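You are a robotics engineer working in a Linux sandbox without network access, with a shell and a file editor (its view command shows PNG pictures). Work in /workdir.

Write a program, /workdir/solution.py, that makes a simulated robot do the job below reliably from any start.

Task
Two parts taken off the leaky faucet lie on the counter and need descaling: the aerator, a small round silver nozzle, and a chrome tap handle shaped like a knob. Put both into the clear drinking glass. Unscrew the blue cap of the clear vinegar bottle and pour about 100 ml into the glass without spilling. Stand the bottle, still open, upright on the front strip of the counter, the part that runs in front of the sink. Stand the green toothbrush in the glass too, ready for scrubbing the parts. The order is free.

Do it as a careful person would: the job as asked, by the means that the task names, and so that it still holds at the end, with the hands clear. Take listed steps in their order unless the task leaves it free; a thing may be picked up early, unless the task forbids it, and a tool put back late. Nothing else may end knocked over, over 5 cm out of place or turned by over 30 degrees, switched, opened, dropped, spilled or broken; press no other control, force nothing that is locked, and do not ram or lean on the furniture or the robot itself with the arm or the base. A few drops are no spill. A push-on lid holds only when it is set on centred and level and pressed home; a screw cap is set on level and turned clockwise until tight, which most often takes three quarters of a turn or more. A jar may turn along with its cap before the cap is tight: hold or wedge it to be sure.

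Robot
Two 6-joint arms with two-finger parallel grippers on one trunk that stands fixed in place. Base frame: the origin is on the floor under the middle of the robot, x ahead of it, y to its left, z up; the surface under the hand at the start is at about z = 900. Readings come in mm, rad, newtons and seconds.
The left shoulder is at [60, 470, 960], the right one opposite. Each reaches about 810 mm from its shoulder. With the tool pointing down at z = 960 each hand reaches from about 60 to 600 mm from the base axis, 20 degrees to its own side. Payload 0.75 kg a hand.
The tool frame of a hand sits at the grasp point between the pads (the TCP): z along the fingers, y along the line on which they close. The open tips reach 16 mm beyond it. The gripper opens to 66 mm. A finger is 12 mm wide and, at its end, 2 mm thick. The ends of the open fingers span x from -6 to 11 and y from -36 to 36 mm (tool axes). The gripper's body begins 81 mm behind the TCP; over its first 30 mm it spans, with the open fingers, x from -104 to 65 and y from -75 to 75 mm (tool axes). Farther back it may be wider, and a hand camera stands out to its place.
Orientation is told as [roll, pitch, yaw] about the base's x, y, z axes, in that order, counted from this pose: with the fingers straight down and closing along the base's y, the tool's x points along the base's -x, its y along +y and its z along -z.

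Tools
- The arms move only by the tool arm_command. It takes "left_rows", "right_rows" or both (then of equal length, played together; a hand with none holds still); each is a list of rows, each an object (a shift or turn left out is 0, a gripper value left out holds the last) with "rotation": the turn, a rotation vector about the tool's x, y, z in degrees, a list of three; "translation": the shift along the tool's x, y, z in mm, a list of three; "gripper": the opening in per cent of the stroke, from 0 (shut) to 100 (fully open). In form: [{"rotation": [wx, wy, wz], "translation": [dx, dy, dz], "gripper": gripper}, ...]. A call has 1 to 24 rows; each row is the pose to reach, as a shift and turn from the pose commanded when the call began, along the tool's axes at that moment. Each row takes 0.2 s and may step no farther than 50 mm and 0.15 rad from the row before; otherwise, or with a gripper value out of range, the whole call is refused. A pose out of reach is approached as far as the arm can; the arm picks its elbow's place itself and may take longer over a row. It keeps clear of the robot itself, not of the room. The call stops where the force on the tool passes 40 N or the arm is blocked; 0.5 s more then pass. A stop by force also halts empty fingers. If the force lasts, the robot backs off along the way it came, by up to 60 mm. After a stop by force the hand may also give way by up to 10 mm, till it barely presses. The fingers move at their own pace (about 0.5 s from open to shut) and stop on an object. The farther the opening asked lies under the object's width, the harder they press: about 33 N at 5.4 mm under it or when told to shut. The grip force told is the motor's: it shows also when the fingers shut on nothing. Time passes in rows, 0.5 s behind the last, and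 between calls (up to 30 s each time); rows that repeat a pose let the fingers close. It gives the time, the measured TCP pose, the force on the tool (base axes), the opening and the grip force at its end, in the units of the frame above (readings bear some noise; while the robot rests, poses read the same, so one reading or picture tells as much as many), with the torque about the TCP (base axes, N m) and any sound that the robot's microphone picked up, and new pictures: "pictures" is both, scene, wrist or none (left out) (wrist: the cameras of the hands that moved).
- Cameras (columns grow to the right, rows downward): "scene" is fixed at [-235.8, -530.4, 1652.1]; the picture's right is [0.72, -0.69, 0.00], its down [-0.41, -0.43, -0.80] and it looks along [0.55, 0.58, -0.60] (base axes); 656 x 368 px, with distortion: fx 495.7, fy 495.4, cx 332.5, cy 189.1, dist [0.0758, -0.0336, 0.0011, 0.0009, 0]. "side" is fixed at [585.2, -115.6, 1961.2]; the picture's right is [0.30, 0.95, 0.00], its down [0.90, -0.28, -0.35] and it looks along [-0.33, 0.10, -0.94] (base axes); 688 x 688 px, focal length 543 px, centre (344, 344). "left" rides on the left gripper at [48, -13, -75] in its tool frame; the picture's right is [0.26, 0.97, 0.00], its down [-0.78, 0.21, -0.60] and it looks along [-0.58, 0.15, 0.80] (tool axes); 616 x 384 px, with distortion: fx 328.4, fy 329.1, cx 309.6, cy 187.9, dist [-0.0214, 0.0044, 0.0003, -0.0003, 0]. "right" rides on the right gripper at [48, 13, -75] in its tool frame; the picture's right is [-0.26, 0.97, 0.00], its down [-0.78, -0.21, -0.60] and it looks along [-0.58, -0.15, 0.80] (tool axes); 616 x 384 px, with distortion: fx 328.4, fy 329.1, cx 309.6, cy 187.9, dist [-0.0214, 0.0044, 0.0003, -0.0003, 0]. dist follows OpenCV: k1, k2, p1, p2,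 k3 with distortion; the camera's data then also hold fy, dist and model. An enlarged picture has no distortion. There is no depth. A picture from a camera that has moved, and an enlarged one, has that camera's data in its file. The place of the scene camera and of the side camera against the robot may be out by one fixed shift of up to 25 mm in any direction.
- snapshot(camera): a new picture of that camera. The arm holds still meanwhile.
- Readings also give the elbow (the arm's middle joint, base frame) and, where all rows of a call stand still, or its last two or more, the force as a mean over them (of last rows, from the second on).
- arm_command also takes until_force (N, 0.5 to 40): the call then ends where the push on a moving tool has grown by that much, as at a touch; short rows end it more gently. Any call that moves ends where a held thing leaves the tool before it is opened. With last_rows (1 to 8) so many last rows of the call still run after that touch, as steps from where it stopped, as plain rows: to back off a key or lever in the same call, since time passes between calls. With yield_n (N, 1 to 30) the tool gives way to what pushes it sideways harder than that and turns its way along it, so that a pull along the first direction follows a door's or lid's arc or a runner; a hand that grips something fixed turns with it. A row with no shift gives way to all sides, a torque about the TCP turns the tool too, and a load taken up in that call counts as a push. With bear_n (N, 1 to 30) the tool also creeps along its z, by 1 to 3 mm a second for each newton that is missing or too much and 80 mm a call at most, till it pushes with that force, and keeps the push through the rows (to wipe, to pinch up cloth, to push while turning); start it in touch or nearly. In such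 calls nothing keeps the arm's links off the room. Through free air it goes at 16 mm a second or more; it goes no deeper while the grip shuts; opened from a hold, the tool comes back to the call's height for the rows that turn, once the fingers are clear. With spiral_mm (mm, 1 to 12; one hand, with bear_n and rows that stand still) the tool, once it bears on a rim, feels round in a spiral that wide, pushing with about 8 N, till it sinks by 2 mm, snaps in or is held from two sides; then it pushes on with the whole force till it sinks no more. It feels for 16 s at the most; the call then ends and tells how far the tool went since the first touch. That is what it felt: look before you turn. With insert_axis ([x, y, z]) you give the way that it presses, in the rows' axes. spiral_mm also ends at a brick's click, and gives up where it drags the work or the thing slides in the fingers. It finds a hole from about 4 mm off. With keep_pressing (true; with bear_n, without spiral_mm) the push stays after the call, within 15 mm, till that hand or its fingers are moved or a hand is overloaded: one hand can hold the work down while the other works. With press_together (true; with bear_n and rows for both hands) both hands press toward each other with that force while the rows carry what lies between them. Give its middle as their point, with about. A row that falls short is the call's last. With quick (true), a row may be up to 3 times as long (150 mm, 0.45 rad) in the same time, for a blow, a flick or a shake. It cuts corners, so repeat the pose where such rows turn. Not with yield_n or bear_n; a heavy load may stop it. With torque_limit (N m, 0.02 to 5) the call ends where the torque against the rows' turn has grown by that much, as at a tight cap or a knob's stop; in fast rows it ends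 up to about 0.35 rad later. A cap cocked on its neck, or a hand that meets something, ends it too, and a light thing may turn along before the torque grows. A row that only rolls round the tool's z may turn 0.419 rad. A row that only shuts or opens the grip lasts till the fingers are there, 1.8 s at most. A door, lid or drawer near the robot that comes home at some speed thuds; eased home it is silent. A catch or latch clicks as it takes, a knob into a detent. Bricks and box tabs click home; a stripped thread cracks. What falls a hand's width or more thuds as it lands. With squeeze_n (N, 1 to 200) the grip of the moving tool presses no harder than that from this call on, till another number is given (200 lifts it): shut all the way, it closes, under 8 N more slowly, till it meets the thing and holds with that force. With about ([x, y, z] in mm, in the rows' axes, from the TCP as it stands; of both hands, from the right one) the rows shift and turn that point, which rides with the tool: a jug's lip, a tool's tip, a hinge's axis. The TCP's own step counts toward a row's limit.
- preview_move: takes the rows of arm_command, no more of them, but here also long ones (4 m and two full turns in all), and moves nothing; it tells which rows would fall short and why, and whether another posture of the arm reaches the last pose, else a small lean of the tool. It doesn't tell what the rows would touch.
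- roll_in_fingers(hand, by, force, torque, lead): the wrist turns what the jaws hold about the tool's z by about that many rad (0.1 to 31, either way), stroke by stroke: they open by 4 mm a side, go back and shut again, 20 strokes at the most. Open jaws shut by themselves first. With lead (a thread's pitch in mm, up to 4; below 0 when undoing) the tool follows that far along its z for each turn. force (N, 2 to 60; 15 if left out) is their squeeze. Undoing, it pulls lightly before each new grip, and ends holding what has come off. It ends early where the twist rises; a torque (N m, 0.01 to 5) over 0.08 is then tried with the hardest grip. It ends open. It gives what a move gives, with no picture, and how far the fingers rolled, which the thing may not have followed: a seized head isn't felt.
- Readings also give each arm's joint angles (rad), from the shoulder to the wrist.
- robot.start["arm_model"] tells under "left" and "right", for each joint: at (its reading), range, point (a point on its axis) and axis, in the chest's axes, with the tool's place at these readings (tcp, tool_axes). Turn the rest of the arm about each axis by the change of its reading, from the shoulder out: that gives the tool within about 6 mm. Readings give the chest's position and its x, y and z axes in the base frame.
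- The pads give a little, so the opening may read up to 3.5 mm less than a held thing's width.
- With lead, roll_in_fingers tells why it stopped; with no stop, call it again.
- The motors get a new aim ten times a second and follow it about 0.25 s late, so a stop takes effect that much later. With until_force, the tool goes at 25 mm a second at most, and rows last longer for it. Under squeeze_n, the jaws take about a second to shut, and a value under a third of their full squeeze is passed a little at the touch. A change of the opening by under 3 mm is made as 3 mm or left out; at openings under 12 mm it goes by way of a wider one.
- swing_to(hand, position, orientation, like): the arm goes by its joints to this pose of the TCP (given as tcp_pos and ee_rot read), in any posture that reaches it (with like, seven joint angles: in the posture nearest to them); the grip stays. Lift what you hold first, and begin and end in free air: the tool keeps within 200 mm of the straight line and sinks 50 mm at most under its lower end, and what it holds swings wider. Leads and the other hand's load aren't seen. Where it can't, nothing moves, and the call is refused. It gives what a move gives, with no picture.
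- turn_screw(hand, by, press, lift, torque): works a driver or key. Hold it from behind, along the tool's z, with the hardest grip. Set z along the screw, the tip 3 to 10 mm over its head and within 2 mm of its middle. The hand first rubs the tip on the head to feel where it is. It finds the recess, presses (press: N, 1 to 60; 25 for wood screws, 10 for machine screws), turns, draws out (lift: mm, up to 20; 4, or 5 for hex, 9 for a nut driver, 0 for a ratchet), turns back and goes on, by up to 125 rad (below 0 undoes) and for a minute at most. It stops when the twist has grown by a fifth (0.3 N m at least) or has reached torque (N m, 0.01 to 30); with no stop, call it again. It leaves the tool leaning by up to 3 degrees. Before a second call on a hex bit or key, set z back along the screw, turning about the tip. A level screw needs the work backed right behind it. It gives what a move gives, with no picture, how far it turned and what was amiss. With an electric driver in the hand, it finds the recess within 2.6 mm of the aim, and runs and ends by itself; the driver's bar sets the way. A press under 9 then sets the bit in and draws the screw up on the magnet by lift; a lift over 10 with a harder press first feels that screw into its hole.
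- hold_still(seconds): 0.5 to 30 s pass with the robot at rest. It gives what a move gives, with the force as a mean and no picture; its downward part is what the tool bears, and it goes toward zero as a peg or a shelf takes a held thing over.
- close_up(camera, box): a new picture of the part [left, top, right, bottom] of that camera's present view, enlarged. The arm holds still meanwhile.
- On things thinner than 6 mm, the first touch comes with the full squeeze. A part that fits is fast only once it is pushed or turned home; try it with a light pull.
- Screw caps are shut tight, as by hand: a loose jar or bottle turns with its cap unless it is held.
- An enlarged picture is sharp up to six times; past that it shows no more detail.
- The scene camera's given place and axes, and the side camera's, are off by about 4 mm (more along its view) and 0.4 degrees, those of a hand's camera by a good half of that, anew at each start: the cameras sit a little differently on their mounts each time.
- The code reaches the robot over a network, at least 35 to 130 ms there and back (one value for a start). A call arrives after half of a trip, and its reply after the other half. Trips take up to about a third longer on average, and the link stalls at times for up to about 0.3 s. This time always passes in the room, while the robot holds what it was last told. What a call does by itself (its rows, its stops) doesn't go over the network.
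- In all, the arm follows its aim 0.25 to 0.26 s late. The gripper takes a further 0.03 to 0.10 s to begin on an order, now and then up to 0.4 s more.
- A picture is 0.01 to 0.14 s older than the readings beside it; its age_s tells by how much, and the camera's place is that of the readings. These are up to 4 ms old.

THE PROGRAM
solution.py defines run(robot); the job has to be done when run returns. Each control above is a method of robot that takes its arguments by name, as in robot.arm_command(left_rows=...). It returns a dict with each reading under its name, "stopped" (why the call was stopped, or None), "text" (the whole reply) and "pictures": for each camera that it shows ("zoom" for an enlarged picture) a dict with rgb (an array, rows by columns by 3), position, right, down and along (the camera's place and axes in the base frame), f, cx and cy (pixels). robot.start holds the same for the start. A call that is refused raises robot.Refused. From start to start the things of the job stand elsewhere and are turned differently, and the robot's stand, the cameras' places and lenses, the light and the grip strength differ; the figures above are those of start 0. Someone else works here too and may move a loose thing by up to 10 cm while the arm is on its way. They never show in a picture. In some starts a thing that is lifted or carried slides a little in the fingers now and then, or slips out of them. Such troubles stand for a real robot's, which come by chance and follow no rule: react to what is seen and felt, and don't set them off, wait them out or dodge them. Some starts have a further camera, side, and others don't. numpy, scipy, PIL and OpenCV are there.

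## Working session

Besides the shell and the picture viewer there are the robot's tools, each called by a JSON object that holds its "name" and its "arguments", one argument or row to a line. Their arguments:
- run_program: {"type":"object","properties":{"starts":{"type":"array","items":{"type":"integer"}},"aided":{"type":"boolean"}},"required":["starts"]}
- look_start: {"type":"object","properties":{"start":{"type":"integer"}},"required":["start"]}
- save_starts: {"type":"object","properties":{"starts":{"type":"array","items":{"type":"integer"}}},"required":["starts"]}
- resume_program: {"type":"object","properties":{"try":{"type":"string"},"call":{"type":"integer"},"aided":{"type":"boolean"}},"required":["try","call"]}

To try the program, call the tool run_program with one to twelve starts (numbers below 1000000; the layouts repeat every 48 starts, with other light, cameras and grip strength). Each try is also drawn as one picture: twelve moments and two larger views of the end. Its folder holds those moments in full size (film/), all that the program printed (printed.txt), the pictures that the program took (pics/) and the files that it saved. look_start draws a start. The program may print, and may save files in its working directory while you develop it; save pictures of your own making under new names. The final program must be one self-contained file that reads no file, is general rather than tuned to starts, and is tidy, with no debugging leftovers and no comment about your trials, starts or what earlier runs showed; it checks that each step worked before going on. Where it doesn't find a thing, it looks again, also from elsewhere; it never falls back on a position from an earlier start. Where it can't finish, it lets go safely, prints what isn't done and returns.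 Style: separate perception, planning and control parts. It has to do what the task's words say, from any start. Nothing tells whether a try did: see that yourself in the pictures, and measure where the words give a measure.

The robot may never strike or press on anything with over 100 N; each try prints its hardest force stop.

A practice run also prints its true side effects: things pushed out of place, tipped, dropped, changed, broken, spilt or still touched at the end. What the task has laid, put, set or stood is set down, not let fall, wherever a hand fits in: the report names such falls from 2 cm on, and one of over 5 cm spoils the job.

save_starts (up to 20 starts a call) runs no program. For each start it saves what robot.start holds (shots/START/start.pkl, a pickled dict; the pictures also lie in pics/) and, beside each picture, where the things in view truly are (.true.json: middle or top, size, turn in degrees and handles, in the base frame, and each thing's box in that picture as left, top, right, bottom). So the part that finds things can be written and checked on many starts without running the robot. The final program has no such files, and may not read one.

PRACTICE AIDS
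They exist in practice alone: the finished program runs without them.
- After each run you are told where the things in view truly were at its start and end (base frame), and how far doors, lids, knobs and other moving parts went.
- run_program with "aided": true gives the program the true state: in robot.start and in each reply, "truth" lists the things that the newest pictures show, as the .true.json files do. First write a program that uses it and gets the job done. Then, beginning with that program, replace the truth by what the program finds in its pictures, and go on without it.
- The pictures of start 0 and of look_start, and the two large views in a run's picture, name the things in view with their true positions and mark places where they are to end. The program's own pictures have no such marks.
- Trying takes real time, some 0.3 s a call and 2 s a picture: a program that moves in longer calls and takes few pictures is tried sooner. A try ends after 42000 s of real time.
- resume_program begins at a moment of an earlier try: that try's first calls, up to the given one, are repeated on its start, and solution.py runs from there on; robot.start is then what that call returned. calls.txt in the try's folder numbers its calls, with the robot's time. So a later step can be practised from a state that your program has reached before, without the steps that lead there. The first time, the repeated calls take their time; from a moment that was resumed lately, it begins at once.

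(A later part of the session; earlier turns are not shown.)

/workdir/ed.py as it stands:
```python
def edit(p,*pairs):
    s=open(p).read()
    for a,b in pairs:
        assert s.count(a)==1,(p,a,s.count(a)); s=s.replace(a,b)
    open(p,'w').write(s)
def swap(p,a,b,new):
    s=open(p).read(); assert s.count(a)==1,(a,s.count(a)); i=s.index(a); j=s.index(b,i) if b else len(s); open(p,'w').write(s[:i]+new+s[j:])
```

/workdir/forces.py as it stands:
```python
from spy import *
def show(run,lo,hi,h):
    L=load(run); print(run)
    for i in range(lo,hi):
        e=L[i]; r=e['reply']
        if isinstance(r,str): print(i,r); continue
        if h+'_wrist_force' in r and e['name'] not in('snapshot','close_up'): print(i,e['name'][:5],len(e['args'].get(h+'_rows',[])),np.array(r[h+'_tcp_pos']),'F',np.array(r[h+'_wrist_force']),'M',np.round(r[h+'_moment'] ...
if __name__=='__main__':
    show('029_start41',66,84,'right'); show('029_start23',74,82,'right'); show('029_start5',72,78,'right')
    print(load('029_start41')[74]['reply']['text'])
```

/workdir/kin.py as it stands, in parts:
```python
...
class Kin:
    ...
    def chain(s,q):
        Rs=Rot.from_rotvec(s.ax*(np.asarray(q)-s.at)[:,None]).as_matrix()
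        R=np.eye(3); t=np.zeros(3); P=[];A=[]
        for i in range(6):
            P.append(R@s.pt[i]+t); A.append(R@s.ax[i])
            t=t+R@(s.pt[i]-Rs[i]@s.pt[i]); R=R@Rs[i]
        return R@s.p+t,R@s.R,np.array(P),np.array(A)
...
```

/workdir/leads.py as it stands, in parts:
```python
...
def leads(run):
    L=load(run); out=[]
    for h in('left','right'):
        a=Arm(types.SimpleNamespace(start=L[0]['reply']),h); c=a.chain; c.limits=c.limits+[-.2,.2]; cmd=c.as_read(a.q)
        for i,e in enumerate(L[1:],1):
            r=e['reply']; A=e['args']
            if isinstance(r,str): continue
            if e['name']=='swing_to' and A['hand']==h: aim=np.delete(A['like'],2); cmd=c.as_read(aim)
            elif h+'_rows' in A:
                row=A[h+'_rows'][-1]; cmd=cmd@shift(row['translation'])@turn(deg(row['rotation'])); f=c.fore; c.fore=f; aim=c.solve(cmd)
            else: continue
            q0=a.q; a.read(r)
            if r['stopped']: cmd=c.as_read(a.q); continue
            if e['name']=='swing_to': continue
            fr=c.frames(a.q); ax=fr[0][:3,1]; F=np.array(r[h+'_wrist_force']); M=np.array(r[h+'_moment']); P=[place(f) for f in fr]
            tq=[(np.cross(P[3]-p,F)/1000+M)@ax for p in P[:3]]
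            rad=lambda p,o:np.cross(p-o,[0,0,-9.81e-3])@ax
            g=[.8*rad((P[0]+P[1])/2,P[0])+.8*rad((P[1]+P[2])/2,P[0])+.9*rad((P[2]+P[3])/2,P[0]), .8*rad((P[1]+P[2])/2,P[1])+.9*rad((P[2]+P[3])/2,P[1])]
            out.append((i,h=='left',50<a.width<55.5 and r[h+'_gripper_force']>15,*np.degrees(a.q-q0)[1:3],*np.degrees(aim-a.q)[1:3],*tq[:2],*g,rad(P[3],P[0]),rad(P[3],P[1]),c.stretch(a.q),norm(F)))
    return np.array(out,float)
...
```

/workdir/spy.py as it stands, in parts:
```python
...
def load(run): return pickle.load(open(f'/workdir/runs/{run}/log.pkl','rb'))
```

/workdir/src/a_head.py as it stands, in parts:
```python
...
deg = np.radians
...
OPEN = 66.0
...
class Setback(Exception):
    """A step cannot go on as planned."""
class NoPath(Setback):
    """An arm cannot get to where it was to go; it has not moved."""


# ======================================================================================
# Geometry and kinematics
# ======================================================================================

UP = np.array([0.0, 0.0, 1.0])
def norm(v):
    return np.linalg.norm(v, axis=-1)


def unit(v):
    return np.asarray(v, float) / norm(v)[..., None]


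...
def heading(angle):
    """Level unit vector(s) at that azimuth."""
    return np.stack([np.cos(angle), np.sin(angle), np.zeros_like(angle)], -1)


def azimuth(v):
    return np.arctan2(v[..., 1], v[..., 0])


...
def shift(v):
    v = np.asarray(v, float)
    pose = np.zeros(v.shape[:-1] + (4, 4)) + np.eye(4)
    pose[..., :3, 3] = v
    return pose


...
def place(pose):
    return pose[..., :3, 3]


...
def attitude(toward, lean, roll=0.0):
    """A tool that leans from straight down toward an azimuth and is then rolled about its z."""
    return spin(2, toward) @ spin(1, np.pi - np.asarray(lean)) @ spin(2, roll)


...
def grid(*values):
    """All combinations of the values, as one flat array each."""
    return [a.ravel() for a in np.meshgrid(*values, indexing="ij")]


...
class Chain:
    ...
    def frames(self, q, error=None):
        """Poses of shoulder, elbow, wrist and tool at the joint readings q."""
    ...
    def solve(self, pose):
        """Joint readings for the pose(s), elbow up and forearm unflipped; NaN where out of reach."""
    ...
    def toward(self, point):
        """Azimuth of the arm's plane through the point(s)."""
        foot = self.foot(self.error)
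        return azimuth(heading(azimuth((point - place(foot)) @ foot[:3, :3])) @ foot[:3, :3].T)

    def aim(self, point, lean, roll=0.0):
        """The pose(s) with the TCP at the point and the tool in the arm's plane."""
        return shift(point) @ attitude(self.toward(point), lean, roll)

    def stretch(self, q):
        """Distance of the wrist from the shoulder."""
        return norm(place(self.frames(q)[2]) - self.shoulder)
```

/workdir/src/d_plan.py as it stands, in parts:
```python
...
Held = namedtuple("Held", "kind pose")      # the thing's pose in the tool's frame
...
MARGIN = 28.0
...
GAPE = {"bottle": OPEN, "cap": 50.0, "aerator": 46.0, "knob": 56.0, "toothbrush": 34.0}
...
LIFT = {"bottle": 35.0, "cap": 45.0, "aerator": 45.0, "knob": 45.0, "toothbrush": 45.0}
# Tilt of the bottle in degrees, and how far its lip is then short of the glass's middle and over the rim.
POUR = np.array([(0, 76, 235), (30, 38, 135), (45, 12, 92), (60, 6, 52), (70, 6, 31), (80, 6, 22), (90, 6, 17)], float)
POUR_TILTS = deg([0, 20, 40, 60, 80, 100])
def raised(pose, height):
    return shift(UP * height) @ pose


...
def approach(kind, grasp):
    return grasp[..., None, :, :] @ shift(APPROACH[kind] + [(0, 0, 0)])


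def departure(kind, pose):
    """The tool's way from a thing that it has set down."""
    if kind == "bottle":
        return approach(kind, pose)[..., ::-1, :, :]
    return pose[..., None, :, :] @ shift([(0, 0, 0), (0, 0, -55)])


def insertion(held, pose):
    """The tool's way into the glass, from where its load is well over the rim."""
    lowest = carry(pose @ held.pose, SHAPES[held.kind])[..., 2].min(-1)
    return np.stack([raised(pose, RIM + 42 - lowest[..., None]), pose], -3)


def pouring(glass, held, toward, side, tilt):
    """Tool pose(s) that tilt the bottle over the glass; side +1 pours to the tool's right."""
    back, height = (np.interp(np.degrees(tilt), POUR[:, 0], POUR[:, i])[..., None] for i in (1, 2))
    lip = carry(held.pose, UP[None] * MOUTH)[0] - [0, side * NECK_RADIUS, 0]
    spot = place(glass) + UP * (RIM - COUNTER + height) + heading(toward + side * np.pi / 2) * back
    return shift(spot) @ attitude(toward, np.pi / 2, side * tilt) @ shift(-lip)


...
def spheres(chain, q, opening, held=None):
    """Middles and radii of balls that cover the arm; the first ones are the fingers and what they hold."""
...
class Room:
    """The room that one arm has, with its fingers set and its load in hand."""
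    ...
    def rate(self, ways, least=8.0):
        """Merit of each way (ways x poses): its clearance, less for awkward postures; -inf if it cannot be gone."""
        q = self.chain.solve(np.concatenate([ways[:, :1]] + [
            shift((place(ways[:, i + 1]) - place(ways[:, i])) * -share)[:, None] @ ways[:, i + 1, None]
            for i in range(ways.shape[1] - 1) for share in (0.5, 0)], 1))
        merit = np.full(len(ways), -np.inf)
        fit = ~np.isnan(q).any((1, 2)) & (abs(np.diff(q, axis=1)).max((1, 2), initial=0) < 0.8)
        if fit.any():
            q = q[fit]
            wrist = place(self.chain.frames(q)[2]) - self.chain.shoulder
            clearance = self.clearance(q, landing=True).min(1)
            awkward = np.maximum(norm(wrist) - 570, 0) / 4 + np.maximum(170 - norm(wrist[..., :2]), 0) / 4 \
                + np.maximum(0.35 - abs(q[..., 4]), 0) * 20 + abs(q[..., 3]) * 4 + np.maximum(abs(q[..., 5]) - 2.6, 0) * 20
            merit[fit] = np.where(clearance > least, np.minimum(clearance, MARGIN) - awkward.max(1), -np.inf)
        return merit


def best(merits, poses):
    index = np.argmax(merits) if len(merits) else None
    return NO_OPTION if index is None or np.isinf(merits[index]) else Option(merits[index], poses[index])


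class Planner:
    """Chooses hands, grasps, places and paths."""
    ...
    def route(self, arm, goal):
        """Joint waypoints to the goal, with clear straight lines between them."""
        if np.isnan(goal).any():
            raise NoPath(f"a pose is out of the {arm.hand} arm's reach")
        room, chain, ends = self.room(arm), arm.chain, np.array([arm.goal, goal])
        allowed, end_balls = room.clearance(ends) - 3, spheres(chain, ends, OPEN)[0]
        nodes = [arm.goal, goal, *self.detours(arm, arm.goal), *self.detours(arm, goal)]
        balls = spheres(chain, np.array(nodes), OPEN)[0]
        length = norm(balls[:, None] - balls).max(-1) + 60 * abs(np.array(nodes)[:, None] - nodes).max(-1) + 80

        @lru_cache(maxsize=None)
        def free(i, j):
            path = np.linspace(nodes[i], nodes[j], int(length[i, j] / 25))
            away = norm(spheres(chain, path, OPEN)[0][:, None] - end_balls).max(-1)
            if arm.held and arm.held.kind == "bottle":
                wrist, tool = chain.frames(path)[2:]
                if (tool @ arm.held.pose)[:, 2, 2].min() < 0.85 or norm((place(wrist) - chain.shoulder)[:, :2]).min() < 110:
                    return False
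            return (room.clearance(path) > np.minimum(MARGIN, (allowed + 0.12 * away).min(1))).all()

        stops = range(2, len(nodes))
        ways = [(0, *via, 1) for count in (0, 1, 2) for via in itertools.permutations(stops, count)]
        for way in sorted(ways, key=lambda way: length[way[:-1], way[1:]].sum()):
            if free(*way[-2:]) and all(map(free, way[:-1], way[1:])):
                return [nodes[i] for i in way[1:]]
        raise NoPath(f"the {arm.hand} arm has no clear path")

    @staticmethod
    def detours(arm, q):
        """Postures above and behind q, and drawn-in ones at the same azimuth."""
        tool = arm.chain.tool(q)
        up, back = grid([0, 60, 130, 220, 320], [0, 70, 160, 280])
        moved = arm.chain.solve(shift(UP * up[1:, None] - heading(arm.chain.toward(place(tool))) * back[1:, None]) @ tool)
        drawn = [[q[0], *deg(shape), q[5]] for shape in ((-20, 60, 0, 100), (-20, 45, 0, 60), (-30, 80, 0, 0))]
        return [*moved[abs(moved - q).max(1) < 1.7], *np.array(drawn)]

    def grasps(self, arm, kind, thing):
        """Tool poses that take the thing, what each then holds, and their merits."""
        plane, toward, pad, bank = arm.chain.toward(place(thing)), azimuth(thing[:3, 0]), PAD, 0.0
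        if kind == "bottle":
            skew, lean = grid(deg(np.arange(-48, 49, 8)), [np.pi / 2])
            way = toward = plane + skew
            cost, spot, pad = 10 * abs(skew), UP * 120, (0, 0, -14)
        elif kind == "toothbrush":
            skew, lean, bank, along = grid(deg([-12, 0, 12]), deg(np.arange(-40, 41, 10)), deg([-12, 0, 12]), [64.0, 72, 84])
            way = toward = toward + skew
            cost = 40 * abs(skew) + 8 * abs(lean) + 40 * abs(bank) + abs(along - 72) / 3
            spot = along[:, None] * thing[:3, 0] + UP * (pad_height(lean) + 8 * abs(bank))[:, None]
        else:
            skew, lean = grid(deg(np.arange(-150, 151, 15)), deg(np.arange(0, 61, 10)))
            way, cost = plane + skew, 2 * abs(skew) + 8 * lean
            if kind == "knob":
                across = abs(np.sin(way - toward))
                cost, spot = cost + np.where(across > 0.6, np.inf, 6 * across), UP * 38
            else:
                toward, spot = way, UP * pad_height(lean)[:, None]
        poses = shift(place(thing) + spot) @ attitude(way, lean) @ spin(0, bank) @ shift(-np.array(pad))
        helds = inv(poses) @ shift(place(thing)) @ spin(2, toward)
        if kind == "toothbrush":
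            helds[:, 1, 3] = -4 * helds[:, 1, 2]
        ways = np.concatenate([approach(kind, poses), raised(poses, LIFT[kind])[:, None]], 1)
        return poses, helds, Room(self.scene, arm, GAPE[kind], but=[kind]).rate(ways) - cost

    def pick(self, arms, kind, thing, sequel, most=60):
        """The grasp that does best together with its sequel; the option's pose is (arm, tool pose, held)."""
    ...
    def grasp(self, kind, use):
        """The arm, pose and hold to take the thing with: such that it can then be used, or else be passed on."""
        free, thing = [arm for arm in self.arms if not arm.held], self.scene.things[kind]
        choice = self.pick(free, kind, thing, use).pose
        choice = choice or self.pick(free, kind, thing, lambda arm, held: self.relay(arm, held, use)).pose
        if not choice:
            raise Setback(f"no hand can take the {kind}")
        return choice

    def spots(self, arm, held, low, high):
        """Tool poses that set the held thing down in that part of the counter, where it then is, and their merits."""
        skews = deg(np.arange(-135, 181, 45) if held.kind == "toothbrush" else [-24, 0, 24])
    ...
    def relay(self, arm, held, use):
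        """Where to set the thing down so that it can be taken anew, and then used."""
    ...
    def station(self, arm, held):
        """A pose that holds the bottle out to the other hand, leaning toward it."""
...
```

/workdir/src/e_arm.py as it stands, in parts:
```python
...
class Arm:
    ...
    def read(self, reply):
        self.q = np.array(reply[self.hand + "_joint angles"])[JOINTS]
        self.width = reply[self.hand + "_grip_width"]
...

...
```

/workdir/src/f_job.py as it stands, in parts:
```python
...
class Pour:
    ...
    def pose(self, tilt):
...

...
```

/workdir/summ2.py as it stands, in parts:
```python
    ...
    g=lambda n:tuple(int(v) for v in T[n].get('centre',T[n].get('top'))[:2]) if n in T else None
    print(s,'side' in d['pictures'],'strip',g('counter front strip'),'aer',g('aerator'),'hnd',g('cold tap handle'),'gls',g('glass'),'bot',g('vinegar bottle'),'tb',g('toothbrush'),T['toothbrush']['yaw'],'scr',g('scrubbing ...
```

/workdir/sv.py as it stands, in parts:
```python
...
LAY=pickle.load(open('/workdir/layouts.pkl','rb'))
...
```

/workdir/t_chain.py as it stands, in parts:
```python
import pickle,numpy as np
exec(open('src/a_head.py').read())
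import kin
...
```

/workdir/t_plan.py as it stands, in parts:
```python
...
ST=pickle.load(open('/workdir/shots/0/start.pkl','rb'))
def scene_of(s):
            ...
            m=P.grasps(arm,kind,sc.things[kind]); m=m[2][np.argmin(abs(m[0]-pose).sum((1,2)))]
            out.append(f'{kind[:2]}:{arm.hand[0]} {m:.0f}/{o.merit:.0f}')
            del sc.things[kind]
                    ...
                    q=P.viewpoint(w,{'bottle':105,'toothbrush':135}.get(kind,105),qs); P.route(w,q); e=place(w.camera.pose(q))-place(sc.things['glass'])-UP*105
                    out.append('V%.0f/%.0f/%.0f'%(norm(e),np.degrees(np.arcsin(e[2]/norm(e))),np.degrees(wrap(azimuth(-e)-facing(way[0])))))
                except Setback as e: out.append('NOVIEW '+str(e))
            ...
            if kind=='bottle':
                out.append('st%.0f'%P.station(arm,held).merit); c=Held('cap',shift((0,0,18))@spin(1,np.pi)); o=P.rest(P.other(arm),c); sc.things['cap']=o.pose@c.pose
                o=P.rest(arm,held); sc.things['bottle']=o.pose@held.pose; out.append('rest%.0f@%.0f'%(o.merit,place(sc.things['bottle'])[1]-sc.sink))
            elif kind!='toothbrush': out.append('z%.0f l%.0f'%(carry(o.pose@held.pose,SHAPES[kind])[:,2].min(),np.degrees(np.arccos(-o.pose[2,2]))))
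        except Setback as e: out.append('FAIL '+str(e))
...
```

```bash
cd /workdir; python - <<'E'
from forces import *
import glob
for run in sorted(glob.glob('runs/02[4-9]_*')):
    try: L=load(run[5:])
    except Exception: continue
    for i,e in enumerate(L):
        r=e['reply']
        if isinstance(r,str) or 'text' not in r: continue
        h=[l for l in r['text'].split('\n') if 'heard' in l]
        if h or 'left the tool' in (r.get('stopped') or ''):
            hand=e['args'].get('hand') or ('left' if 'left_rows' in e['args'] else 'right')
            print(run[5:],i,e['name'],r['clock'],hand,L[i-1]['reply'].get(hand+'_tcp_pos') if not isinstance(L[i-1]['reply'],str) else '',r[hand+'_tcp_pos'],r[hand+'_grip_width'],h,(r.get('stopped') or '')[:50])
E
./lg 029_start2 stand_brush | cut -c1-120; sed -n '/#377 grip/,/#400/p' runs/029_start2/log.txt | cut -c1-120 | head -24
```

```text
029_start19 309 swing_to 361.8 right [420.5, -151.4, 1332.3] [525.9, -177.7, 1080.2] 0.0 ['heard: thud'] stopped (right hand): the held thing left the tool
029_start2 325 arm_command 385.9 left [324.0, 267.8, 920.1] [326.0, 266.0, 924.6] 0.0 [] stopped in row 2 (left hand): the held thing left 
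029_start23 421 arm_command 487.4 right [448.3, 183.5, 1125.6] [448.5, 183.6, 1127.3] 65.7 ['heard: thud'] 
#300 stand_brush
 #300 offer_brush
   #300 take toothbrush
    #310 refine toothbrush -> True P[306, 352, 900] yaw -78
    #312 refine toothbrush -> True P[306, 352, 900] yaw -78
    !! grip Setback the left arm stopped: stopped in row 2 (left hand): the held thing left the tool; the commanded pose
   !! take Setback the left arm stopped: stopped in row 2 (left hand): the held thing left the tool; the commanded pose 
  !! bring Setback the left arm stopped: stopped in row 2 (left hand): the held thing left the tool; the commanded pose 
 !! offer_brush Setback the left arm stopped: stopped in row 2 (left hand): the held thing left the tool; the commanded 
!! stand_brush Setback the left arm stopped: stopped in row 2 (left hand): the held thing left the tool; the commanded p
#325 recover
#329 stand_brush
 #329 offer_brush
   #329 take toothbrush
    #333 refine toothbrush -> True P[303, 350, 900] yaw -75
    #338 refine toothbrush -> True P[303, 350, 900] yaw -75
   !! take Setback the left hand has no hold on the toothbrush
  !! bring Setback the left hand has no hold on the toothbrush
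 !! offer_brush Setback the left hand has no hold on the toothbrush
!! stand_brush Setback the left hand has no hold on the toothbrush
#347 recover
#353 stand_brush
 #353 offer_brush
   #353 take toothbrush
    #357 refine toothbrush -> True P[304, 349, 900] yaw -76
    #362 refine toothbrush -> True P[304, 350, 900] yaw -76
    #391 refine glass -> True P[425, 35, 900] ring 0.644
   #391 watch L 135 -> True
  #395 fit_brush P[414, 46, 1196] P[87, 0, 4] -> (P[88, 0, 5] 0.901)
 #423 probe L P[430, 29, 1060] -> 4.08
 #431 area_in P[425, 35, 900] 110 -> 264
#431 withdraw
    #377 grip L 0 ->  t=442 miss [-0.9, -0.1, -0.5] w=8.0
    #378 follow L arr ->  t=444 miss [1.7, 0.7, -0.2] w=8.0
    #379 grip R 66 ->  t=445 miss [-3.0, 1.3, -0.2] w=65.9
     #382 swing L q[41, -17, 127, 6, 17, -23] ->  t=448 miss [0.7, -0.3, -1.0] w=8.2
     #384 swing L q[49, -28, 137, 3, -28, 0] ->  t=451 miss [-0.8, -0.8, -0.3] w=8.2
    #384 swing L q[49, -28, 137, 3, -28, 0] ->  t=451 miss [-0.8, -0.8, -0.3] w=8.2
    #386 swing L q[49, 2, 107, 3, -29, 0] ->  t=454 miss [1.4, -0.1, -0.2] w=8.2
    #388 swing R q[52, 10, 73, 3, 71, 1] ->  t=458 miss [0.5, 0.1, -1.1] w=65.9
    #390 trim R ->  t=460 miss [0.1, 0.3, -0.0] w=65.9
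     #391 find_ring [422.24, 32.58, 1010.0] 22 32.5 36.5 -> ([425.32, 34.99, 1010.0] 0.644) 
    #391 refine glass -> True P[425, 35, 900] yaw 0
   #391 watch L arr 135 -> True 
  #394 trim L ->  t=463 miss [0.8, 1.8, 0.8] w=8.2
  #395 fit_brush P[414, 46, 1196] P[87, 0, 4] -> (P[88, 0, 5] 0.901) 
 #396 follow L arr ->  t=465 miss [0.5, -0.4, -1.5] w=8.2
 #399 trim L ->  t=468 miss [0.1, 0.6, 1.1] w=8.2
 #400 follow L arr ->  t=470 miss [1.9, 0.6, -0.0] w=8.2
```

```bash
cd /workdir; grep -n "farther\|miss \[[^]]*[0-9][0-9]\.[0-9]" runs/029_start23/log.txt | cut -c1-200 | head -14; python - <<'E'
from forces import *
L=load('029_start23')
for i,e in enumerate(L):
    r=e['reply']
    if isinstance(r,str) and 'farther' in r: n=i; break
for i in range(n-9,n+2):
    e=L[i]; r=e['reply']; A=e['args']
    print(i,e['name'],np.degrees(np.delete(A['like'],2)) if 'like' in A else len(A.get('left_rows',[])), r[:150] if isinstance(r,str) else (np.degrees(np.delete(r['left_joint angles'],2)),r['stopped'],r['text'].split('\n')[-1][:140]))
E
```

```text
42:  #77 follow R arr ->  t=101 miss [1.8, 1.9, -29.1] w=52.8
46: #81 follow R arr ->  t=107 miss [0.9, 3.6, -11.2] w=52.8
185:      #163 follow L arr ->  t=220 miss [-3.6, 9.1, 10.9] w=46.1
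186:     #163 swing L q[65, 3, 105, -4, 32, -1] ->  t=220 miss [-3.6, 9.1, 10.9] w=46.1
187:      #165 follow L arr ->  t=220 miss [-18.6, 39.5, 53.7] w=46.1
188:     #165 swing L q[65, 11, 102, -4, 26, -1] ->  t=220 miss [-18.6, 39.5, 53.7] w=46.1
189:    #165 swing L q[65, 11, 102, -4, 26, -1] ->  t=220 miss [-18.6, 39.5, 53.7] w=46.1
190:   #165 swing L q[65, 11, 102, -4, 26, -1] ->  t=220 miss [-18.6, 39.5, 53.7] w=46.1
191:   #168 trim L ->  t=223 miss [-9.3, 21.3, 14.2] w=46.1
194:   #170 follow L arr ->  t=224 miss [-30.1, 61.7, 66.1] w=46.1
195:   #173 trim L ->  t=226 miss [-22.4, 49.5, 45.4] w=46.1
198:   #177 trim L ->  t=228 miss [-23.4, 49.4, 44.2] w=46.1
199:   #178 follow L arr ->  t=229 miss [-33.2, 69.2, 65.0] w=46.1
200:   #181 trim L ->  t=232 miss [-32.4, 67.4, 61.5] w=46.1
217 hold_still 0 (array([ 65. ,   8.3, 105.8,  -6.2,  19.3,   2.1]), None, 'stops so far: 20, the hardest at 40 N')
218 arm_command 2 (array([ 65. ,   8.3, 105.7,  -6.2,  19.3,   2.1]), None, 'stops so far: 20, the hardest at 40 N')
219 swing_to [ 65.3  11.6 100.4  -4.2  26.8  -1.6] it found no way there; nothing moved
220 arm_command 4 (array([ 65. ,   8.7, 105.4,  -6.2,  19.3,   2.1]), None, 'stops so far: 20, the hardest at 40 N')
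221 arm_command 2 (array([ 65. ,   8.7, 105.3,  -6.2,  19.3,   2.1]), None, 'stops so far: 20, the hardest at 40 N')
222 arm_command 2 (array([ 65. ,   8.7, 105.3,  -6.2,  19.4,   2.1]), None, 'stops so far: 20, the hardest at 40 N')
223 arm_command 2 (array([ 65. ,   8.7, 105.2,  -6.2,  19.4,   2.1]), None, 'stops so far: 20, the hardest at 40 N')Traceback (most recent call last):
  File "<stdin>", line 8, in <module>
KeyError: 'left_joint angles'
```

```bash
cd /workdir; python - <<'E'
from forces import *
import glob,collections,re
C=collections.Counter()
for run in sorted(glob.glob('runs/02[4-9]_*')):
    try: L=load(run[5:])
    except Exception: continue
    for i,e in enumerate(L[1:],1):
        r=e['reply']
        if isinstance(r,str): C[('REF',re.sub(r'[-0-9.]+','#',r)[:150])]+=1; continue
        for l in r.get('text','').split('\n'):
            if not re.match(r'(left|right)_|clock|chest|stops so|right joints|left joints',l): C[re.sub(r'[-0-9.]+','#',l)[:220]]+=1
for k,v in C.most_common(): print(v,k)
L=load('029_start23'); print(L[165]['reply'].keys()); 
for i in range(158,167):
    e=L[i]; r=e['reply']; A=e['args']
    print(i,e['name'],np.degrees(np.delete(A['like'],2)) if 'like' in A else len(A.get('left_rows',[])), r[:150] if isinstance(r,str) else (np.degrees(np.delete(r['left_joint angles'],2)),r['left_tcp_pos'],r['right_tcp_pos'],r['right_elbow']))
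E
```

```text
930 taken
557 # times; it has an f, cx and cy of its own
59 stopped in row # (right hand): the force on the tool passed its limit at # N (the readings are from after the stop); the commanded pose is now the measured one
57 left hand out of reach, approached as far as the arm can: row # (row #: the arm would meet the other arm; short by # mm and # rad)
38 ('REF', 'it found no way there; nothing moved')
4 ('REF', 'row # steps farther than a row can; nothing moved')
2 heard: thud
1 stopped (right hand): the held thing left the tool; the commanded pose is now the measured one
1 stopped in row # (left hand): the held thing left the tool; the commanded pose is now the measured one
1 right hand out of reach, approached as far as the arm can: row # (row #: the arm would meet the other arm; short by # mm and # rad)
1 left hand out of reach, approached as far as the arm can: row # (row #: the arm can't take that pose from this posture; short by # mm and # rad)
dict_keys(['stopped', 'text', 'clock', 'left_tcp_pos', 'left_ee_rot', 'left_wrist_force', 'left_moment', 'left_grip_width', 'left_gripper_force', 'left_joint angles', 'left_elbow', 'left hand out of reach, approached as far as the arm can', 'right_tcp_pos', 'right_ee_rot', 'right_wrist_force', 'right_moment', 'right_grip_width', 'right_gripper_force', 'right_joint angles', 'right_elbow', "left joints allow a turn about the tool's z of", 'chest position', 'chest axes', 'stops so far', 'pictures'])
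158 swing_to [ 64.9  11.3 100.9  -4.2  26.1  -1.6] it found no way there; nothing moved
159 swing_to [ 65.   -6.1 107.   -4.1  37.4  -1.7] (array([ 65.2,  -6. , 107.6,  -4.5,  38.3,  -1.6]), [257.5, 65.3, 1052.1], [422.0, 209.7, 1061.8], [188.0, -229.9, 1100.1])
160 hold_still 0 (array([ 65.2,  -5.9, 107.5,  -4.5,  38.2,  -1.6]), [257.8, 64.4, 1052.2], [421.9, 209.8, 1061.7], [188.0, -229.9, 1100.1])
161 swing_to [ 64.9  11.3 100.9  -4.2  26.1  -1.1] it found no way there; nothing moved
162 swing_to [ 65.    2.6 103.9  -4.1  31.7  -1.1] it found no way there; nothing moved
163 arm_command 4 (array([ 65.1,   0.3, 105.6,  -4.3,  33.7,  -1.2]), [269.4, 38.6, 1025.5], [421.8, 209.9, 1061.6], [188.0, -229.9, 1100.1])
164 swing_to [ 65.1  11.3 100.9  -4.6  26.1  -1.6] it found no way there; nothing moved
165 arm_command 4 (array([ 65.1,   0.3, 105.5,  -4.3,  33.7,  -1.2]), [269.5, 38.5, 1025.7], [421.8, 210.0, 1061.6], [188.0, -229.9, 1100.1])
166 arm_command 3 (array([ 65.1,   0.4, 105.5,  -4.3,  33.7,  -1.2]), [269.6, 38.3, 1025.9], [421.8, 210.0, 1061.5], [188.0, -229.9, 1100.1])
```

```bash
cd /workdir; python - <<'E'
from sv import *
import glob
for run in sorted(glob.glob('runs/02[4-9]_*')):
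    try: L=load(run[5:])
    except Exception: continue
    n=0
    for i,e in enumerate(L[1:],1):
        r=e['reply']
        if isinstance(r,str): continue
        k=[k for k in r if 'out of reach' in k]
        if k and n<3:
            n+=1; print(run[5:],i,k[0][:5],r[k[0]],'| L',r['left_tcp_pos'],r['left_elbow'],'R',r['right_tcp_pos'],r['right_elbow'])
L=load('029_start23'); arms={h:Arm(types.SimpleNamespace(start=L[0]['reply']),h) for h in('left','right')}
for i in (163,170,178):
    for a in arms.values(): a.read(L[i]['reply'])
    (m1,r1),(m2,r2)=[spheres(a.chain,a.q,a.width) for a in arms.values()]
    D=cdist(m1,m2)-r1[:,None]-r2; k=np.unravel_index(D.argmin(),D.shape); print(i,D.min(),k,len(m1),m1[k[0]],m2[k[1]])
E
```

```text
029_start23 163 left  row 4 (row 4: the arm would meet the other arm; short by 14.0 mm and 0.0 rad) | L [269.4, 38.6, 1025.5] [85.9, 414.2, 1260.1] R [421.8, 209.9, 1061.6] [188.0, -229.9, 1100.1]
029_start23 165 left  row 1 (row 1: the arm would meet the other arm; short by 14.0 mm and 0.017 rad) | L [269.5, 38.5, 1025.7] [85.9, 414.2, 1260.1] R [421.8, 210.0, 1061.6] [188.0, -229.9, 1100.1]
029_start23 166 left  row 1 (row 1: the arm would meet the other arm; short by 37.0 mm and 0.0 rad) | L [269.6, 38.3, 1025.9] [85.9, 414.2, 1260.1] R [421.8, 210.0, 1061.5] [188.0, -229.9, 1100.1]
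163 5.68451405547934 (np.int64(9), np.int64(19)) 31 [ 286.    81.9 1063.4] [ 342.2   60.4 1080. ]
170 1.0239805655748029 (np.int64(13), np.int64(13)) 31 [ 287.5  107.  1087.6] [ 328.5  143.5 1072. ]
178 -6.178901301222453 (np.int64(13), np.int64(19)) 31 [ 293.    94.3 1067.1] [ 341.3   61.2 1079.5]
```

```bash
cd /workdir; cp -r src src_old2; python - <<'E'
from ed import *
edit('src/a_head.py',
('''    """An arm cannot get to where it was to go; it has not moved."""
''','''    """An arm cannot get to where it was to go; it has not moved."""


class Lost(Setback):
    """A thing has been looked for everywhere, in vain."""
'''),
('''

    def stretch(self, q):
        """Distance of the wrist from the shoulder."""
        return norm(place(self.frames(q)[2]) - self.shoulder)''',''),
('''
    def aim(self, point, lean, roll=0.0):
        """The pose(s) with the TCP at the point and the tool in the arm's plane."""
        return shift(point) @ attitude(self.toward(point), lean, roll)
''',''))
edit('src/d_plan.py',
('''# Tilt of the bottle in''','''LIFT_REACH = 650.0      # how far out a shoulder lifts the bottle with strength to spare
# Tilt of the bottle in'''),
('''def departure(kind, pose):''','''def lifting(chain, kind, grasp):
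    """The tool's way up from a grasp; a bottle that stands too far out is first drawn nearer."""
    out = (place(grasp) - chain.shoulder) * [1, 1, 0]
    drawn = shift(3 * UP - unit(out) * np.maximum(norm(out)[..., None] - LIFT_REACH, 0) * (kind == "bottle")) @ grasp
    return np.stack([drawn, raised(drawn, LIFT[kind] - 3)], -3)


def departure(kind, pose):'''),
('''            wrist = place(self.chain.frames(q)[2]) - self.chain.shoulder
            clearance = self.clearance(q, landing=True).min(1)
            awkward = np.maximum(norm(wrist) - 570, 0) / 4 + np.maximum(170 - norm(wrist[..., :2]), 0) / 4 \\
                + np.maximum(0.35 - abs(q[..., 4]), 0) * 20 + abs(q[..., 3]) * 4 + np.maximum(abs(q[..., 5]) - 2.6, 0) * 20
            merit[fit] = np.where(clearance > least, np.minimum(clearance, MARGIN) - awkward.max(1), -np.inf)
        return merit
''','''            clearance = self.clearance(q, landing=True).min(1)
            merit[fit] = np.where(clearance > least, np.minimum(clearance, MARGIN) - self.strain(q).max(1), -np.inf)
        return merit

    def strain(self, q):
        """Grows where the arm is stretched (friction then reads as a great force), folded, twisted or heavily loaded."""
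        elbow, wrist, tool = (place(frame) - self.chain.shoulder for frame in self.chain.frames(q)[1:])
        lever = norm((0.8 * elbow + 0.85 * wrist + 0.85 * tool)[..., :2]) * (bool(self.held) and self.held.kind == "bottle")
        return (np.maximum(norm(wrist) - 510, 0) / 10) ** 2 + np.maximum(170 - norm(wrist[..., :2]), 0) / 4 \\
            + np.maximum(0.35 - abs(q[..., 4]), 0) * 20 + abs(q[..., 3]) * 4 + np.maximum(abs(q[..., 5]) - 2.6, 0) * 20 \\
            + np.maximum(lever - 1080, 0) / 5
'''),
('''*self.detours(arm, arm.goal), *self.detours(arm, goal)]''','''*self.detours(arm, arm.goal, goal), *self.detours(arm, goal, arm.goal)]'''),
('''    def detours(arm, q):
        """Postures above and behind q, and drawn-in ones at the same azimuth."""
        tool = arm.chain.tool(q)
        up, back = grid([0, 60, 130, 220, 320], [0, 70, 160, 280])
        moved = arm.chain.solve(shift(UP * up[1:, None] - heading(arm.chain.toward(place(tool))) * back[1:, None]) @ tool)
        drawn = [[q[0], *deg(shape), q[5]] for shape in ((-20, 60, 0, 100), (-20, 45, 0, 60), (-30, 80, 0, 0))]
        return [*moved[abs(moved - q).max(1) < 1.7], *np.array(drawn)]
''','''    def detours(arm, q, other):
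        """Postures above and behind q, also with the tool turned as at the other end, and drawn-in ones at q's azimuth."""
        tool, turned = arm.chain.tool(np.array([q, other]))
        up, back = grid([0, 60, 130, 220, 320], [0, 70, 160, 280])
        moved = arm.chain.solve(shift(UP * up[1:, None] - heading(arm.chain.toward(place(tool))) * back[1:, None]) @ tool)
        over = arm.chain.solve(shift(place(tool - turned) + np.outer([70, 140, 220], UP)) @ turned)
        drawn = [[q[0], *deg(shape), q[5]] for shape in ((-20, 60, 0, 100), (-20, 45, 0, 60), (-30, 80, 0, 0))]
        return [*moved[abs(moved - q).max(1) < 1.7], *over[~np.isnan(over[:, 0])], *np.array(drawn)]
'''),
('''        ways = np.concatenate([approach(kind, poses), raised(poses, LIFT[kind])[:, None]], 1)
        return poses, helds, Room(self.scene, arm, GAPE[kind], but=[kind]).rate(ways) - cost
''','''        ways = np.concatenate([approach(kind, poses), lifting(arm.chain, kind, poses)], 1)
        if kind == "bottle":
            cost += MARGIN - Room(self.scene, arm, OPEN, Held(kind, helds[0]), [kind]).rate(ways[:, -3:], least=0)
        return poses, helds, Room(self.scene, arm, GAPE[kind], but=[kind]).rate(ways) - cost
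'''),
('''        choice = self.pick(free, kind, thing, use).pose
        choice = choice or self.pick(free, kind, thing, lambda arm, held: self.relay(arm, held, use)).pose
        if not choice:
            raise Setback(f"no hand can take the {kind}")
        return choice
''','''        choice = self.pick(free, kind, thing, use)
        if choice.merit < -15:
            passed = self.pick(free, kind, thing, lambda arm, held: self.relay(arm, held, use))
            choice = passed if passed.merit > choice.merit + 25 else choice
        if not choice.pose:
            raise Setback(f"no hand can take the {kind}")
        return choice.pose
'''))
edit('t_plan.py',("out.append(f'{kind[:2]}:{arm.hand[0]} {m:.0f}/{o.merit:.0f}')",
"sp=lambda T:norm(place(arm.chain.frames(arm.chain.solve(T))[2])-arm.chain.shoulder).max(); W=pouring(sc.things['glass'],held,*o.pose,POUR_TILTS) if kind=='bottle' else insertion(held,o.pose); out.append(f'{kind[:2]}:{arm.hand[0]} {m:.0f}/{o.merit:.0f} s{sp(approach(kind,pose)):.0f}/{sp(W):.0f}'+(' r%.0f/%.0f'%(norm((place(pose)-arm.chain.shoulder)[:2]),norm((place(W)-arm.chain.shoulder)[:,:2]).max()) if kind=='bottle' else ''))"),
("out.append('V%.0f/%.0f/%.0f'%","('V%.0f/%.0f/%.0f'%"),("elif kind!='toothbrush':","elif 0:"),("out.append('st%.0f'%P.station(arm,held).merit)","P.station(arm,held).merit>-50 or out.append('NOSTATION')"))
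E
export OMP_NUM_THREADS=1 OPENBLAS_NUM_THREADS=1; (python t_plan.py $(seq 0 23) > o0.txt 2>&1 &  python t_plan.py $(seq 24 47) > o1.txt 2>&1; wait); cat o0.txt o1.txt
```

```text
0  2s bo:l 28/22 s374/485 r552/635 rest62@180 ae:r 28/19 s392/501 kn:r 15/21 s496/510 to:l 21/17 s503/516
1  2s bo:l 18/28 s348/417 r525/573 rest86@210 ae:r 22/18 s488/517 kn:r 21/17 s332/521 to:l 22/28 s451/409
2  2s bo:l 28/28 s304/417 r476/572 rest74@240 ae:r 24/11 s463/531 kn:l 17/20 s465/523 to:l 22/28 s354/409
3  2s bo:l 28/16 s368/513 r546/637 rest67@120 ae:r 27/19 s477/516 kn:r 19/19 s361/509 to:l 21/18 s500/505
4  2s bo:l 28/5 s432/526 r613/680 rest79@120 ae:r 22/19 s446/507 kn:r 22/18 s436/519 to:l 22/25 s492/526
5  2s bo:l 26/26 s287/471 r457/632 rest63@180 ae:r 25/15 s429/527 kn:r 19/16 s326/513 to:l 13/24 s451/465
6  2s bo:l 15/28 s348/416 r524/571 rest80@240 ae:r 28/17 s470/517 kn:r 19/17 s371/521 to:l 22/28 s491/408
7  2s bo:l 28/27 s375/436 r553/594 rest60@240 ae:r 27/17 s508/518 kn:r 14/21 s392/508 to:l 12/28 s465/426
8  2s bo:l 28/3 s292/528 r463/682 rest83@120 ae:r 25/19 s477/519 kn:r 20/21 s294/514 to:l 22/24 s351/527
9  2s bo:l 28/26 s365/485 r542/647 rest80@150 ae:r -52/21 s586/511 kn:r 20/21 s461/523 to:l 22/28 s429/474
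10  2s bo:l 28/25 s450/488 r632/650 rest85@240 ae:r 27/17 s491/518 kn:r 15/20 s435/501 to:l 26/21 s505/507
11  2s bo:l 15/27 s488/456 r671/615 rest91@180 ae:r 28/22 s395/517 kn:r 18/23 s507/493 to:l 22/28 s453/446
12  2s bo:r 28/26 s413/462 r593/622 rest71@-60 ae:r 24/13 s320/527 kn:r 15/17 s277/527 to:l 26/20 s467/525
13  2s bo:l 28/8 s413/521 r593/674 rest62@90 ae:r 18/-24 s418/565 kn:r 11/2 s337/540 to:l 3/14 s524/517
14  26s bo:r 16/27 s456/430 r614/587 rest70@-60 ae:r 28/18 s473/514 kn:r 15/21 s369/505 RELAY-32 to:r -17/19 s549/523
15  2s bo:l 28/-33 s384/558 r563/714 rest75@210 ae:r 25/14 s438/530 kn:r 22/14 s418/521 to:l 22/13 s488/540
16  2s bo:l 27/28 s291/414 r462/569 rest63@150 ae:r 22/15 s433/525 kn:l 16/17 s506/511 to:l 17/22 s478/428
17  1s bo:l 28/15 s357/514 r533/638 rest71@150 ae:r 28/21 s421/508 kn:r 15/22 s518/502 to:l 24/11 s506/533
18  49s bo:r -22/9 s540/519 r725/672 rest64@-120 ae:r 20/-34 s462/576 kn:r 10/-7 s415/541 RELAY-45 to:r 1/-6 s530/532
19  33s RELAY23 bo:r 28/23 s452/390 r634/542 rest53@-60 FAIL no hand can take the aerator kn:r 17/21 s489/503 RELAY-42 to:r -30/26 s542/524
20  24s bo:r -14/27 s516/430 r678/587 rest39@0 ae:r 27/18 s517/515 kn:r 12/21 s483/505 RELAY-8 to:r 9/20 s526/520
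21  1s bo:l 28/22 s346/488 r522/639 rest76@240 ae:r 24/19 s453/518 kn:r 10/21 s397/500 to:l -2/19 s521/523
22  2s bo:l 28/6 s429/525 r609/679 rest63@90 ae:r 24/13 s454/520 kn:r 14/17 s297/522 to:l 22/18 s448/528
23  1s bo:l 18/6 s258/524 r425/678 rest91@180 ae:r 27/20 s493/500 kn:r 19/21 s323/499 to:l 22/25 s501/524
24  2s bo:l 28/18 s375/509 r553/632 rest69@90 ae:r 24/13 s382/519 kn:r 11/19 s481/524 to:l 14/23 s445/504
25  2s bo:l 28/24 s360/490 r537/652 rest66@180 ae:r 28/19 s409/514 kn:r 18/19 s281/523 to:l 10/20 s473/497
26  2s bo:l 28/26 s328/463 r503/623 rest87@240 ae:r 28/16 s503/524 kn:r 22/16 s425/511 to:l 22/28 s440/453
27  25s bo:r 28/28 s451/407 r633/561 rest57@30 ae:r 27/19 s488/518 kn:r 19/21 s300/517 RELAY-2 to:r 11/23 s521/533
28  2s bo:l 11/24 s417/429 r532/586 rest12@180 ae:r 25/18 s476/513 kn:r 14/20 s497/500 to:l 2/6 s528/518
29  2s bo:l 28/24 s421/489 r601/651 rest91@240 ae:r -2/22 s524/500 kn:r 19/21 s407/507 to:l 22/28 s505/478
30  1s bo:l 28/11 s422/523 r603/648 rest61@180 ae:r 24/17 s427/521 kn:r 14/20 s444/508 to:l 12/20 s494/509
31  2s bo:l 28/22 s349/485 r525/635 rest71@240 ae:r 28/19 s431/507 kn:r 19/21 s273/518 to:l 22/24 s452/489
32  3s bo:l 28/5 s370/520 r547/673 rest72@240 ae:r 24/19 s487/517 RELAY10 kn:r 19/19 s461/512 to:l 22/26 s433/519
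33  1s bo:l 28/3 s439/529 r620/683 rest66@180 ae:r 28/20 s507/509 kn:r 17/21 s503/500 to:l 12/19 s523/531
34  2s bo:l 25/22 s283/485 r453/636 rest74@180 ae:r 27/18 s410/510 kn:r 14/21 s420/501 to:l 22/28 s427/485
35  6s bo:l 13/28 s371/420 r504/575 rest71@90 RELAY-28 ae:l -1/19 s498/518 kn:l 13/21 s490/492 to:l 26/19 s418/445
36  2s bo:r 28/28 s433/420 r614/576 rest67@30 ae:r 25/18 s465/517 kn:r 17/19 s440/511 to:l 24/10 s491/532
37  2s bo:l 28/26 s346/486 r522/648 rest70@210 ae:r 28/14 s454/530 kn:r 14/20 s307/521 to:l 13/28 s450/474
38  2s bo:l 24/26 s420/477 r600/639 rest60@210 ae:r 24/9 s481/536 kn:r 14/16 s308/524 to:l 22/8 s476/530
39  27s bo:r -31/27 s545/437 r730/595 rest62@-30 ae:r 25/18 s478/518 kn:r 20/16 s347/527 RELAY-28 to:r -13/15 s546/522
40  1s FAIL no hand can take the bottle ae:r 7/-12 s517/556 kn:l 18/20 s495/406 to:l 20/21 s481/333
41  29s RELAY10 bo:r 24/21 s468/496 r651/659 rest78@-240 ae:r 18/-1 s359/543 kn:r 10/17 s316/527 FAIL no hand can take the toothbrush
42  2s bo:r 28/28 s429/407 r610/562 rest68@30 ae:r 28/19 s445/506 kn:r 22/15 s295/517 to:l 22/22 s405/521
43  2s bo:l 28/24 s402/489 r581/652 rest85@240 ae:r 28/20 s431/500 kn:r 20/19 s285/524 to:l 22/28 s407/479
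44  2s bo:l 28/25 s434/486 r615/648 rest91@120 ae:r 28/21 s515/511 kn:r 21/23 s303/506 to:l 15/28 s498/476
45  2s bo:l 28/27 s406/452 r586/611 rest81@120 ae:r 28/20 s477/518 kn:r 19/20 s378/521 to:l 21/28 s476/442
46  2s bo:l 13/27 s406/446 r543/605 rest47@120 ae:r 28/18 s402/513 kn:r 18/18 s341/518 to:l 20/22 s511/530
47  2s bo:r 3/27 s513/378 r697/528 rest45@-180 ae:r 18/16 s368/493 kn:r 17/18 s380/507 to:l 14/16 s449/526
```

```bash
cd /workdir; sed -i 's/c.stretch(a.q)/norm(P[2]-P[0])/' leads.py; python - <<'E'
from leads import *
D=np.vstack([leads(r[5:]) for r in sorted(glob.glob('runs/02[5-9]_*'))]); D=D[~np.isnan(D).any(1)]
span,F,bot,r1=D[:,-2],D[:,-1],D[:,2],D[:,-4]
for lo in range(300,600,20):
    m=(span>=lo)&(span<lo+20)
    print(lo,[(int((m&(bot==b)).sum()),*np.round(np.percentile(F[m&(bot==b)],[50,95,100])).tolist()) if (m&(bot==b)).any() else None for b in(0,1)])
E
cat > t_g.py <<'E'
from t_plan import *
s=40; sc=scene_of(s); r=types.SimpleNamespace(start=ST); arms=[Arm(r,h) for h in('left','right')]; P=Planner(sc,arms)
for k,T in sc.things.items(): print(k,place(T),np.degrees(azimuth(T[:3,0])))
print(LAY[s].get('scrubbing brush'))
for a in arms:
    poses,helds,m=P.grasps(a,'bottle',sc.things['bottle']); print(m)
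    ways=np.concatenate([approach('bottle',poses),lifting(a.chain,'bottle',poses)],1)
    print(Room(sc,a,OPEN,Held('bottle',helds[0]),['bottle']).rate(ways[:,-3:],least=-50)); print(Room(sc,a,OPEN,None,['bottle']).rate(ways))
E
python t_g.py
```

```text
bottle [456. 104. 900.] 175.0
glass [363. 126. 900.] -78.0
toothbrush [434.4 517.8 900. ] -163.0
aerator [ 410. -111.  900.] 25.000000000000004
knob [353.8 -99.9 900. ] 101.0
None
[-inf -inf -inf -inf -inf -inf -inf -inf -inf -inf -inf -inf -inf]
[ -8.5 -12.4 -14.2 -18.9 -17.9 -17.1 -20.8 -21.4 -29.8 -30.  -30.9 -32.6 -28.7]
[-inf -inf -inf -inf -inf -inf -inf -inf -inf -inf -inf -inf -inf]
[-inf -inf -inf -inf -inf -inf -inf -inf -inf -inf -inf -inf -inf]
[-143.6 -107.1  -77.2  -60.8  -54.4  -43.8  -37.4  -36.9  -35.3  -38.3  -54.3  -78.6 -115.2]
[-inf -inf -inf -inf -inf -inf -inf -inf -inf -inf -inf -inf -inf]Traceback (most recent call last):
  File "<stdin>", line 2, in <module>
  File "/workdir/leads.py", line 4, in leads
    L=load(run); out=[]
  File "/workdir/spy.py", line 30, in load
    def load(run): return pickle.load(open(f'/workdir/runs/{run}/log.pkl','rb'))
                                      ~~~~^^^^^^^^^^^^^^^^^^^^^^^^^^^^^^^^^^^^^
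FileNotFoundError: [Errno 2] No such file or directory: '/workdir/runs/025_start0/log.pkl'
```

```bash
cd /workdir; python - <<'E'
from leads import *
D=np.vstack([leads(r[5:]) for r in sorted(glob.glob('runs/02[89]_*'))]); D=D[~np.isnan(D).any(1)]
span,F,bot,r1=D[:,-2],D[:,-1],D[:,2],D[:,-4]
for lo in range(340,600,20):
    m=(span>=lo)&(span<lo+20)
    print(lo,[(int((m&(bot==b)).sum()),*np.round(np.percentile(F[m&(bot==b)],[50,95,100])).tolist()) if (m&(bot==b)).any() else None for b in(0,1)])
E
cat >> t_g.py <<'E'
    q=a.chain.solve(ways); R=Room(sc,a,OPEN,None,['bottle'])
    for i in range(13): print(a.hand,i,[round(float(R.clearance(x,True))) if not np.isnan(x).any() else None for x in q[i]],np.degrees(abs(np.diff(q[i],axis=0)).max(1)))
E
python t_g.py | tail -31 | grep "^left\|^right"
```

```text
340 [(99, 9.0, 18.0, 24.0), (36, 6.0, 15.0, 19.0)]
360 [(62, 10.0, 16.0, 17.0), (114, 14.0, 21.0, 22.0)]
380 [(102, 9.0, 18.0, 24.0), (19, 14.0, 20.0, 20.0)]
400 [(131, 11.0, 16.0, 21.0), (61, 13.0, 20.0, 22.0)]
420 [(60, 8.0, 18.0, 20.0), (36, 14.0, 23.0, 24.0)]
440 [(40, 8.0, 19.0, 21.0), (23, 16.0, 22.0, 23.0)]
460 [(62, 9.0, 20.0, 21.0), (49, 14.0, 25.0, 27.0)]
480 [(110, 11.0, 20.0, 22.0), (30, 14.0, 26.0, 27.0)]
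500 [(221, 10.0, 22.0, 24.0), (6, 12.0, 24.0, 24.0)]
520 [(208, 16.0, 25.0, 29.0), (2, 14.0, 14.0, 14.0)]
540 [(198, 11.0, 28.0, 32.0), (16, 10.0, 28.0, 32.0)]
560 [(133, 25.0, 32.0, 39.0), (10, 31.0, 36.0, 37.0)]
580 [(53, 29.0, 34.0, 35.0), (18, 30.0, 35.0, 35.0)]
left 0 [76, 67, 43, -3, -2, 26] [ 4.7  7.6 10.6  0.5  5. ]
left 1 [72, 63, 34, -8, -5, 24] [ 4.9  7.5 11.2  0.5  5.3]
left 2 [67, 59, 26, -10, -7, 15] [ 4.8  9.2 11.7  0.5  5.4]
left 3 [63, 47, 18, -15, -13, 4] [ 5.4 10.7 11.6  0.5  5.3]
left 4 [60, 35, 11, -15, -13, -6] [ 6.2 11.9 10.   0.4  4.6]
left 5 [50, 25, 7, -14, -13, -16] [ 6.8 12.6 11.3  0.5  5.5]
left 6 [40, 15, 6, -21, -18, -21] [ 7.  12.9 12.   0.5  5.8]
left 7 [33, 10, 9, -20, -18, -12] [ 6.8 12.6 11.3  0.5  5.5]
left 8 [28, 7, 7, -27, -24, -17] [ 6.2 11.9 10.   0.4  4.6]
left 9 [26, 7, 6, -27, -24, -20] [ 5.4 10.7 11.6  0.5  5.3]
left 10 [26, 7, 7, -27, -24, -16] [ 4.8  9.2 11.7  0.5  5.4]
left 11 [27, 7, 6, -28, -25, -22] [ 4.9  7.5 11.2  0.5  5.3]
left 12 [31, 9, 9, -23, -21, -12] [ 4.7  7.6 10.6  0.5  5. ]
right 0 [33, 9, None, -21, -11, 5] [ 7.1  nan  nan 30.4  4.7]
right 1 [40, 15, 7, -21, -8, 17] [ 7.3 18.  12.1 24.4  5. ]
right 2 [49, 24, 7, -16, -6, 24] [ 7.9 17.8 13.  21.8  5.4]
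right 3 [59, 34, 11, -14, -1, 26] [ 8.5 18.3 14.4 20.4  5.5]
right 4 [63, 46, 17, -17, 6, 29] [ 9.1 18.9 15.1 19.7  4.9]
right 5 [67, 57, 25, -11, 9, 32] [ 9.4 19.3 11.9 19.3  4.4]
right 6 [71, 63, 33, -7, 11, 35] [ 9.6 19.4  9.4 19.2  4.8]
right 7 [75, 67, 42, -4, 12, 37] [ 9.4 19.3 11.9 19.3  4.4]
right 8 [74, 70, 50, 3, 11, 37] [ 9.1 18.9 15.1 19.7  4.9]
right 9 [71, 68, 59, 8, 11, 38] [ 8.5 18.3 14.4 20.4  5.5]
right 10 [68, 65, 57, 11, 11, 38] [ 7.9 17.8 13.  21.8  5.4]
right 11 [63, 60, 51, 13, 13, 39] [ 7.3 18.  12.1 24.4  5. ]
right 12 [56, 53, None, 12, 17, 40] [ 7.1  nan  nan 30.4  4.7]
```

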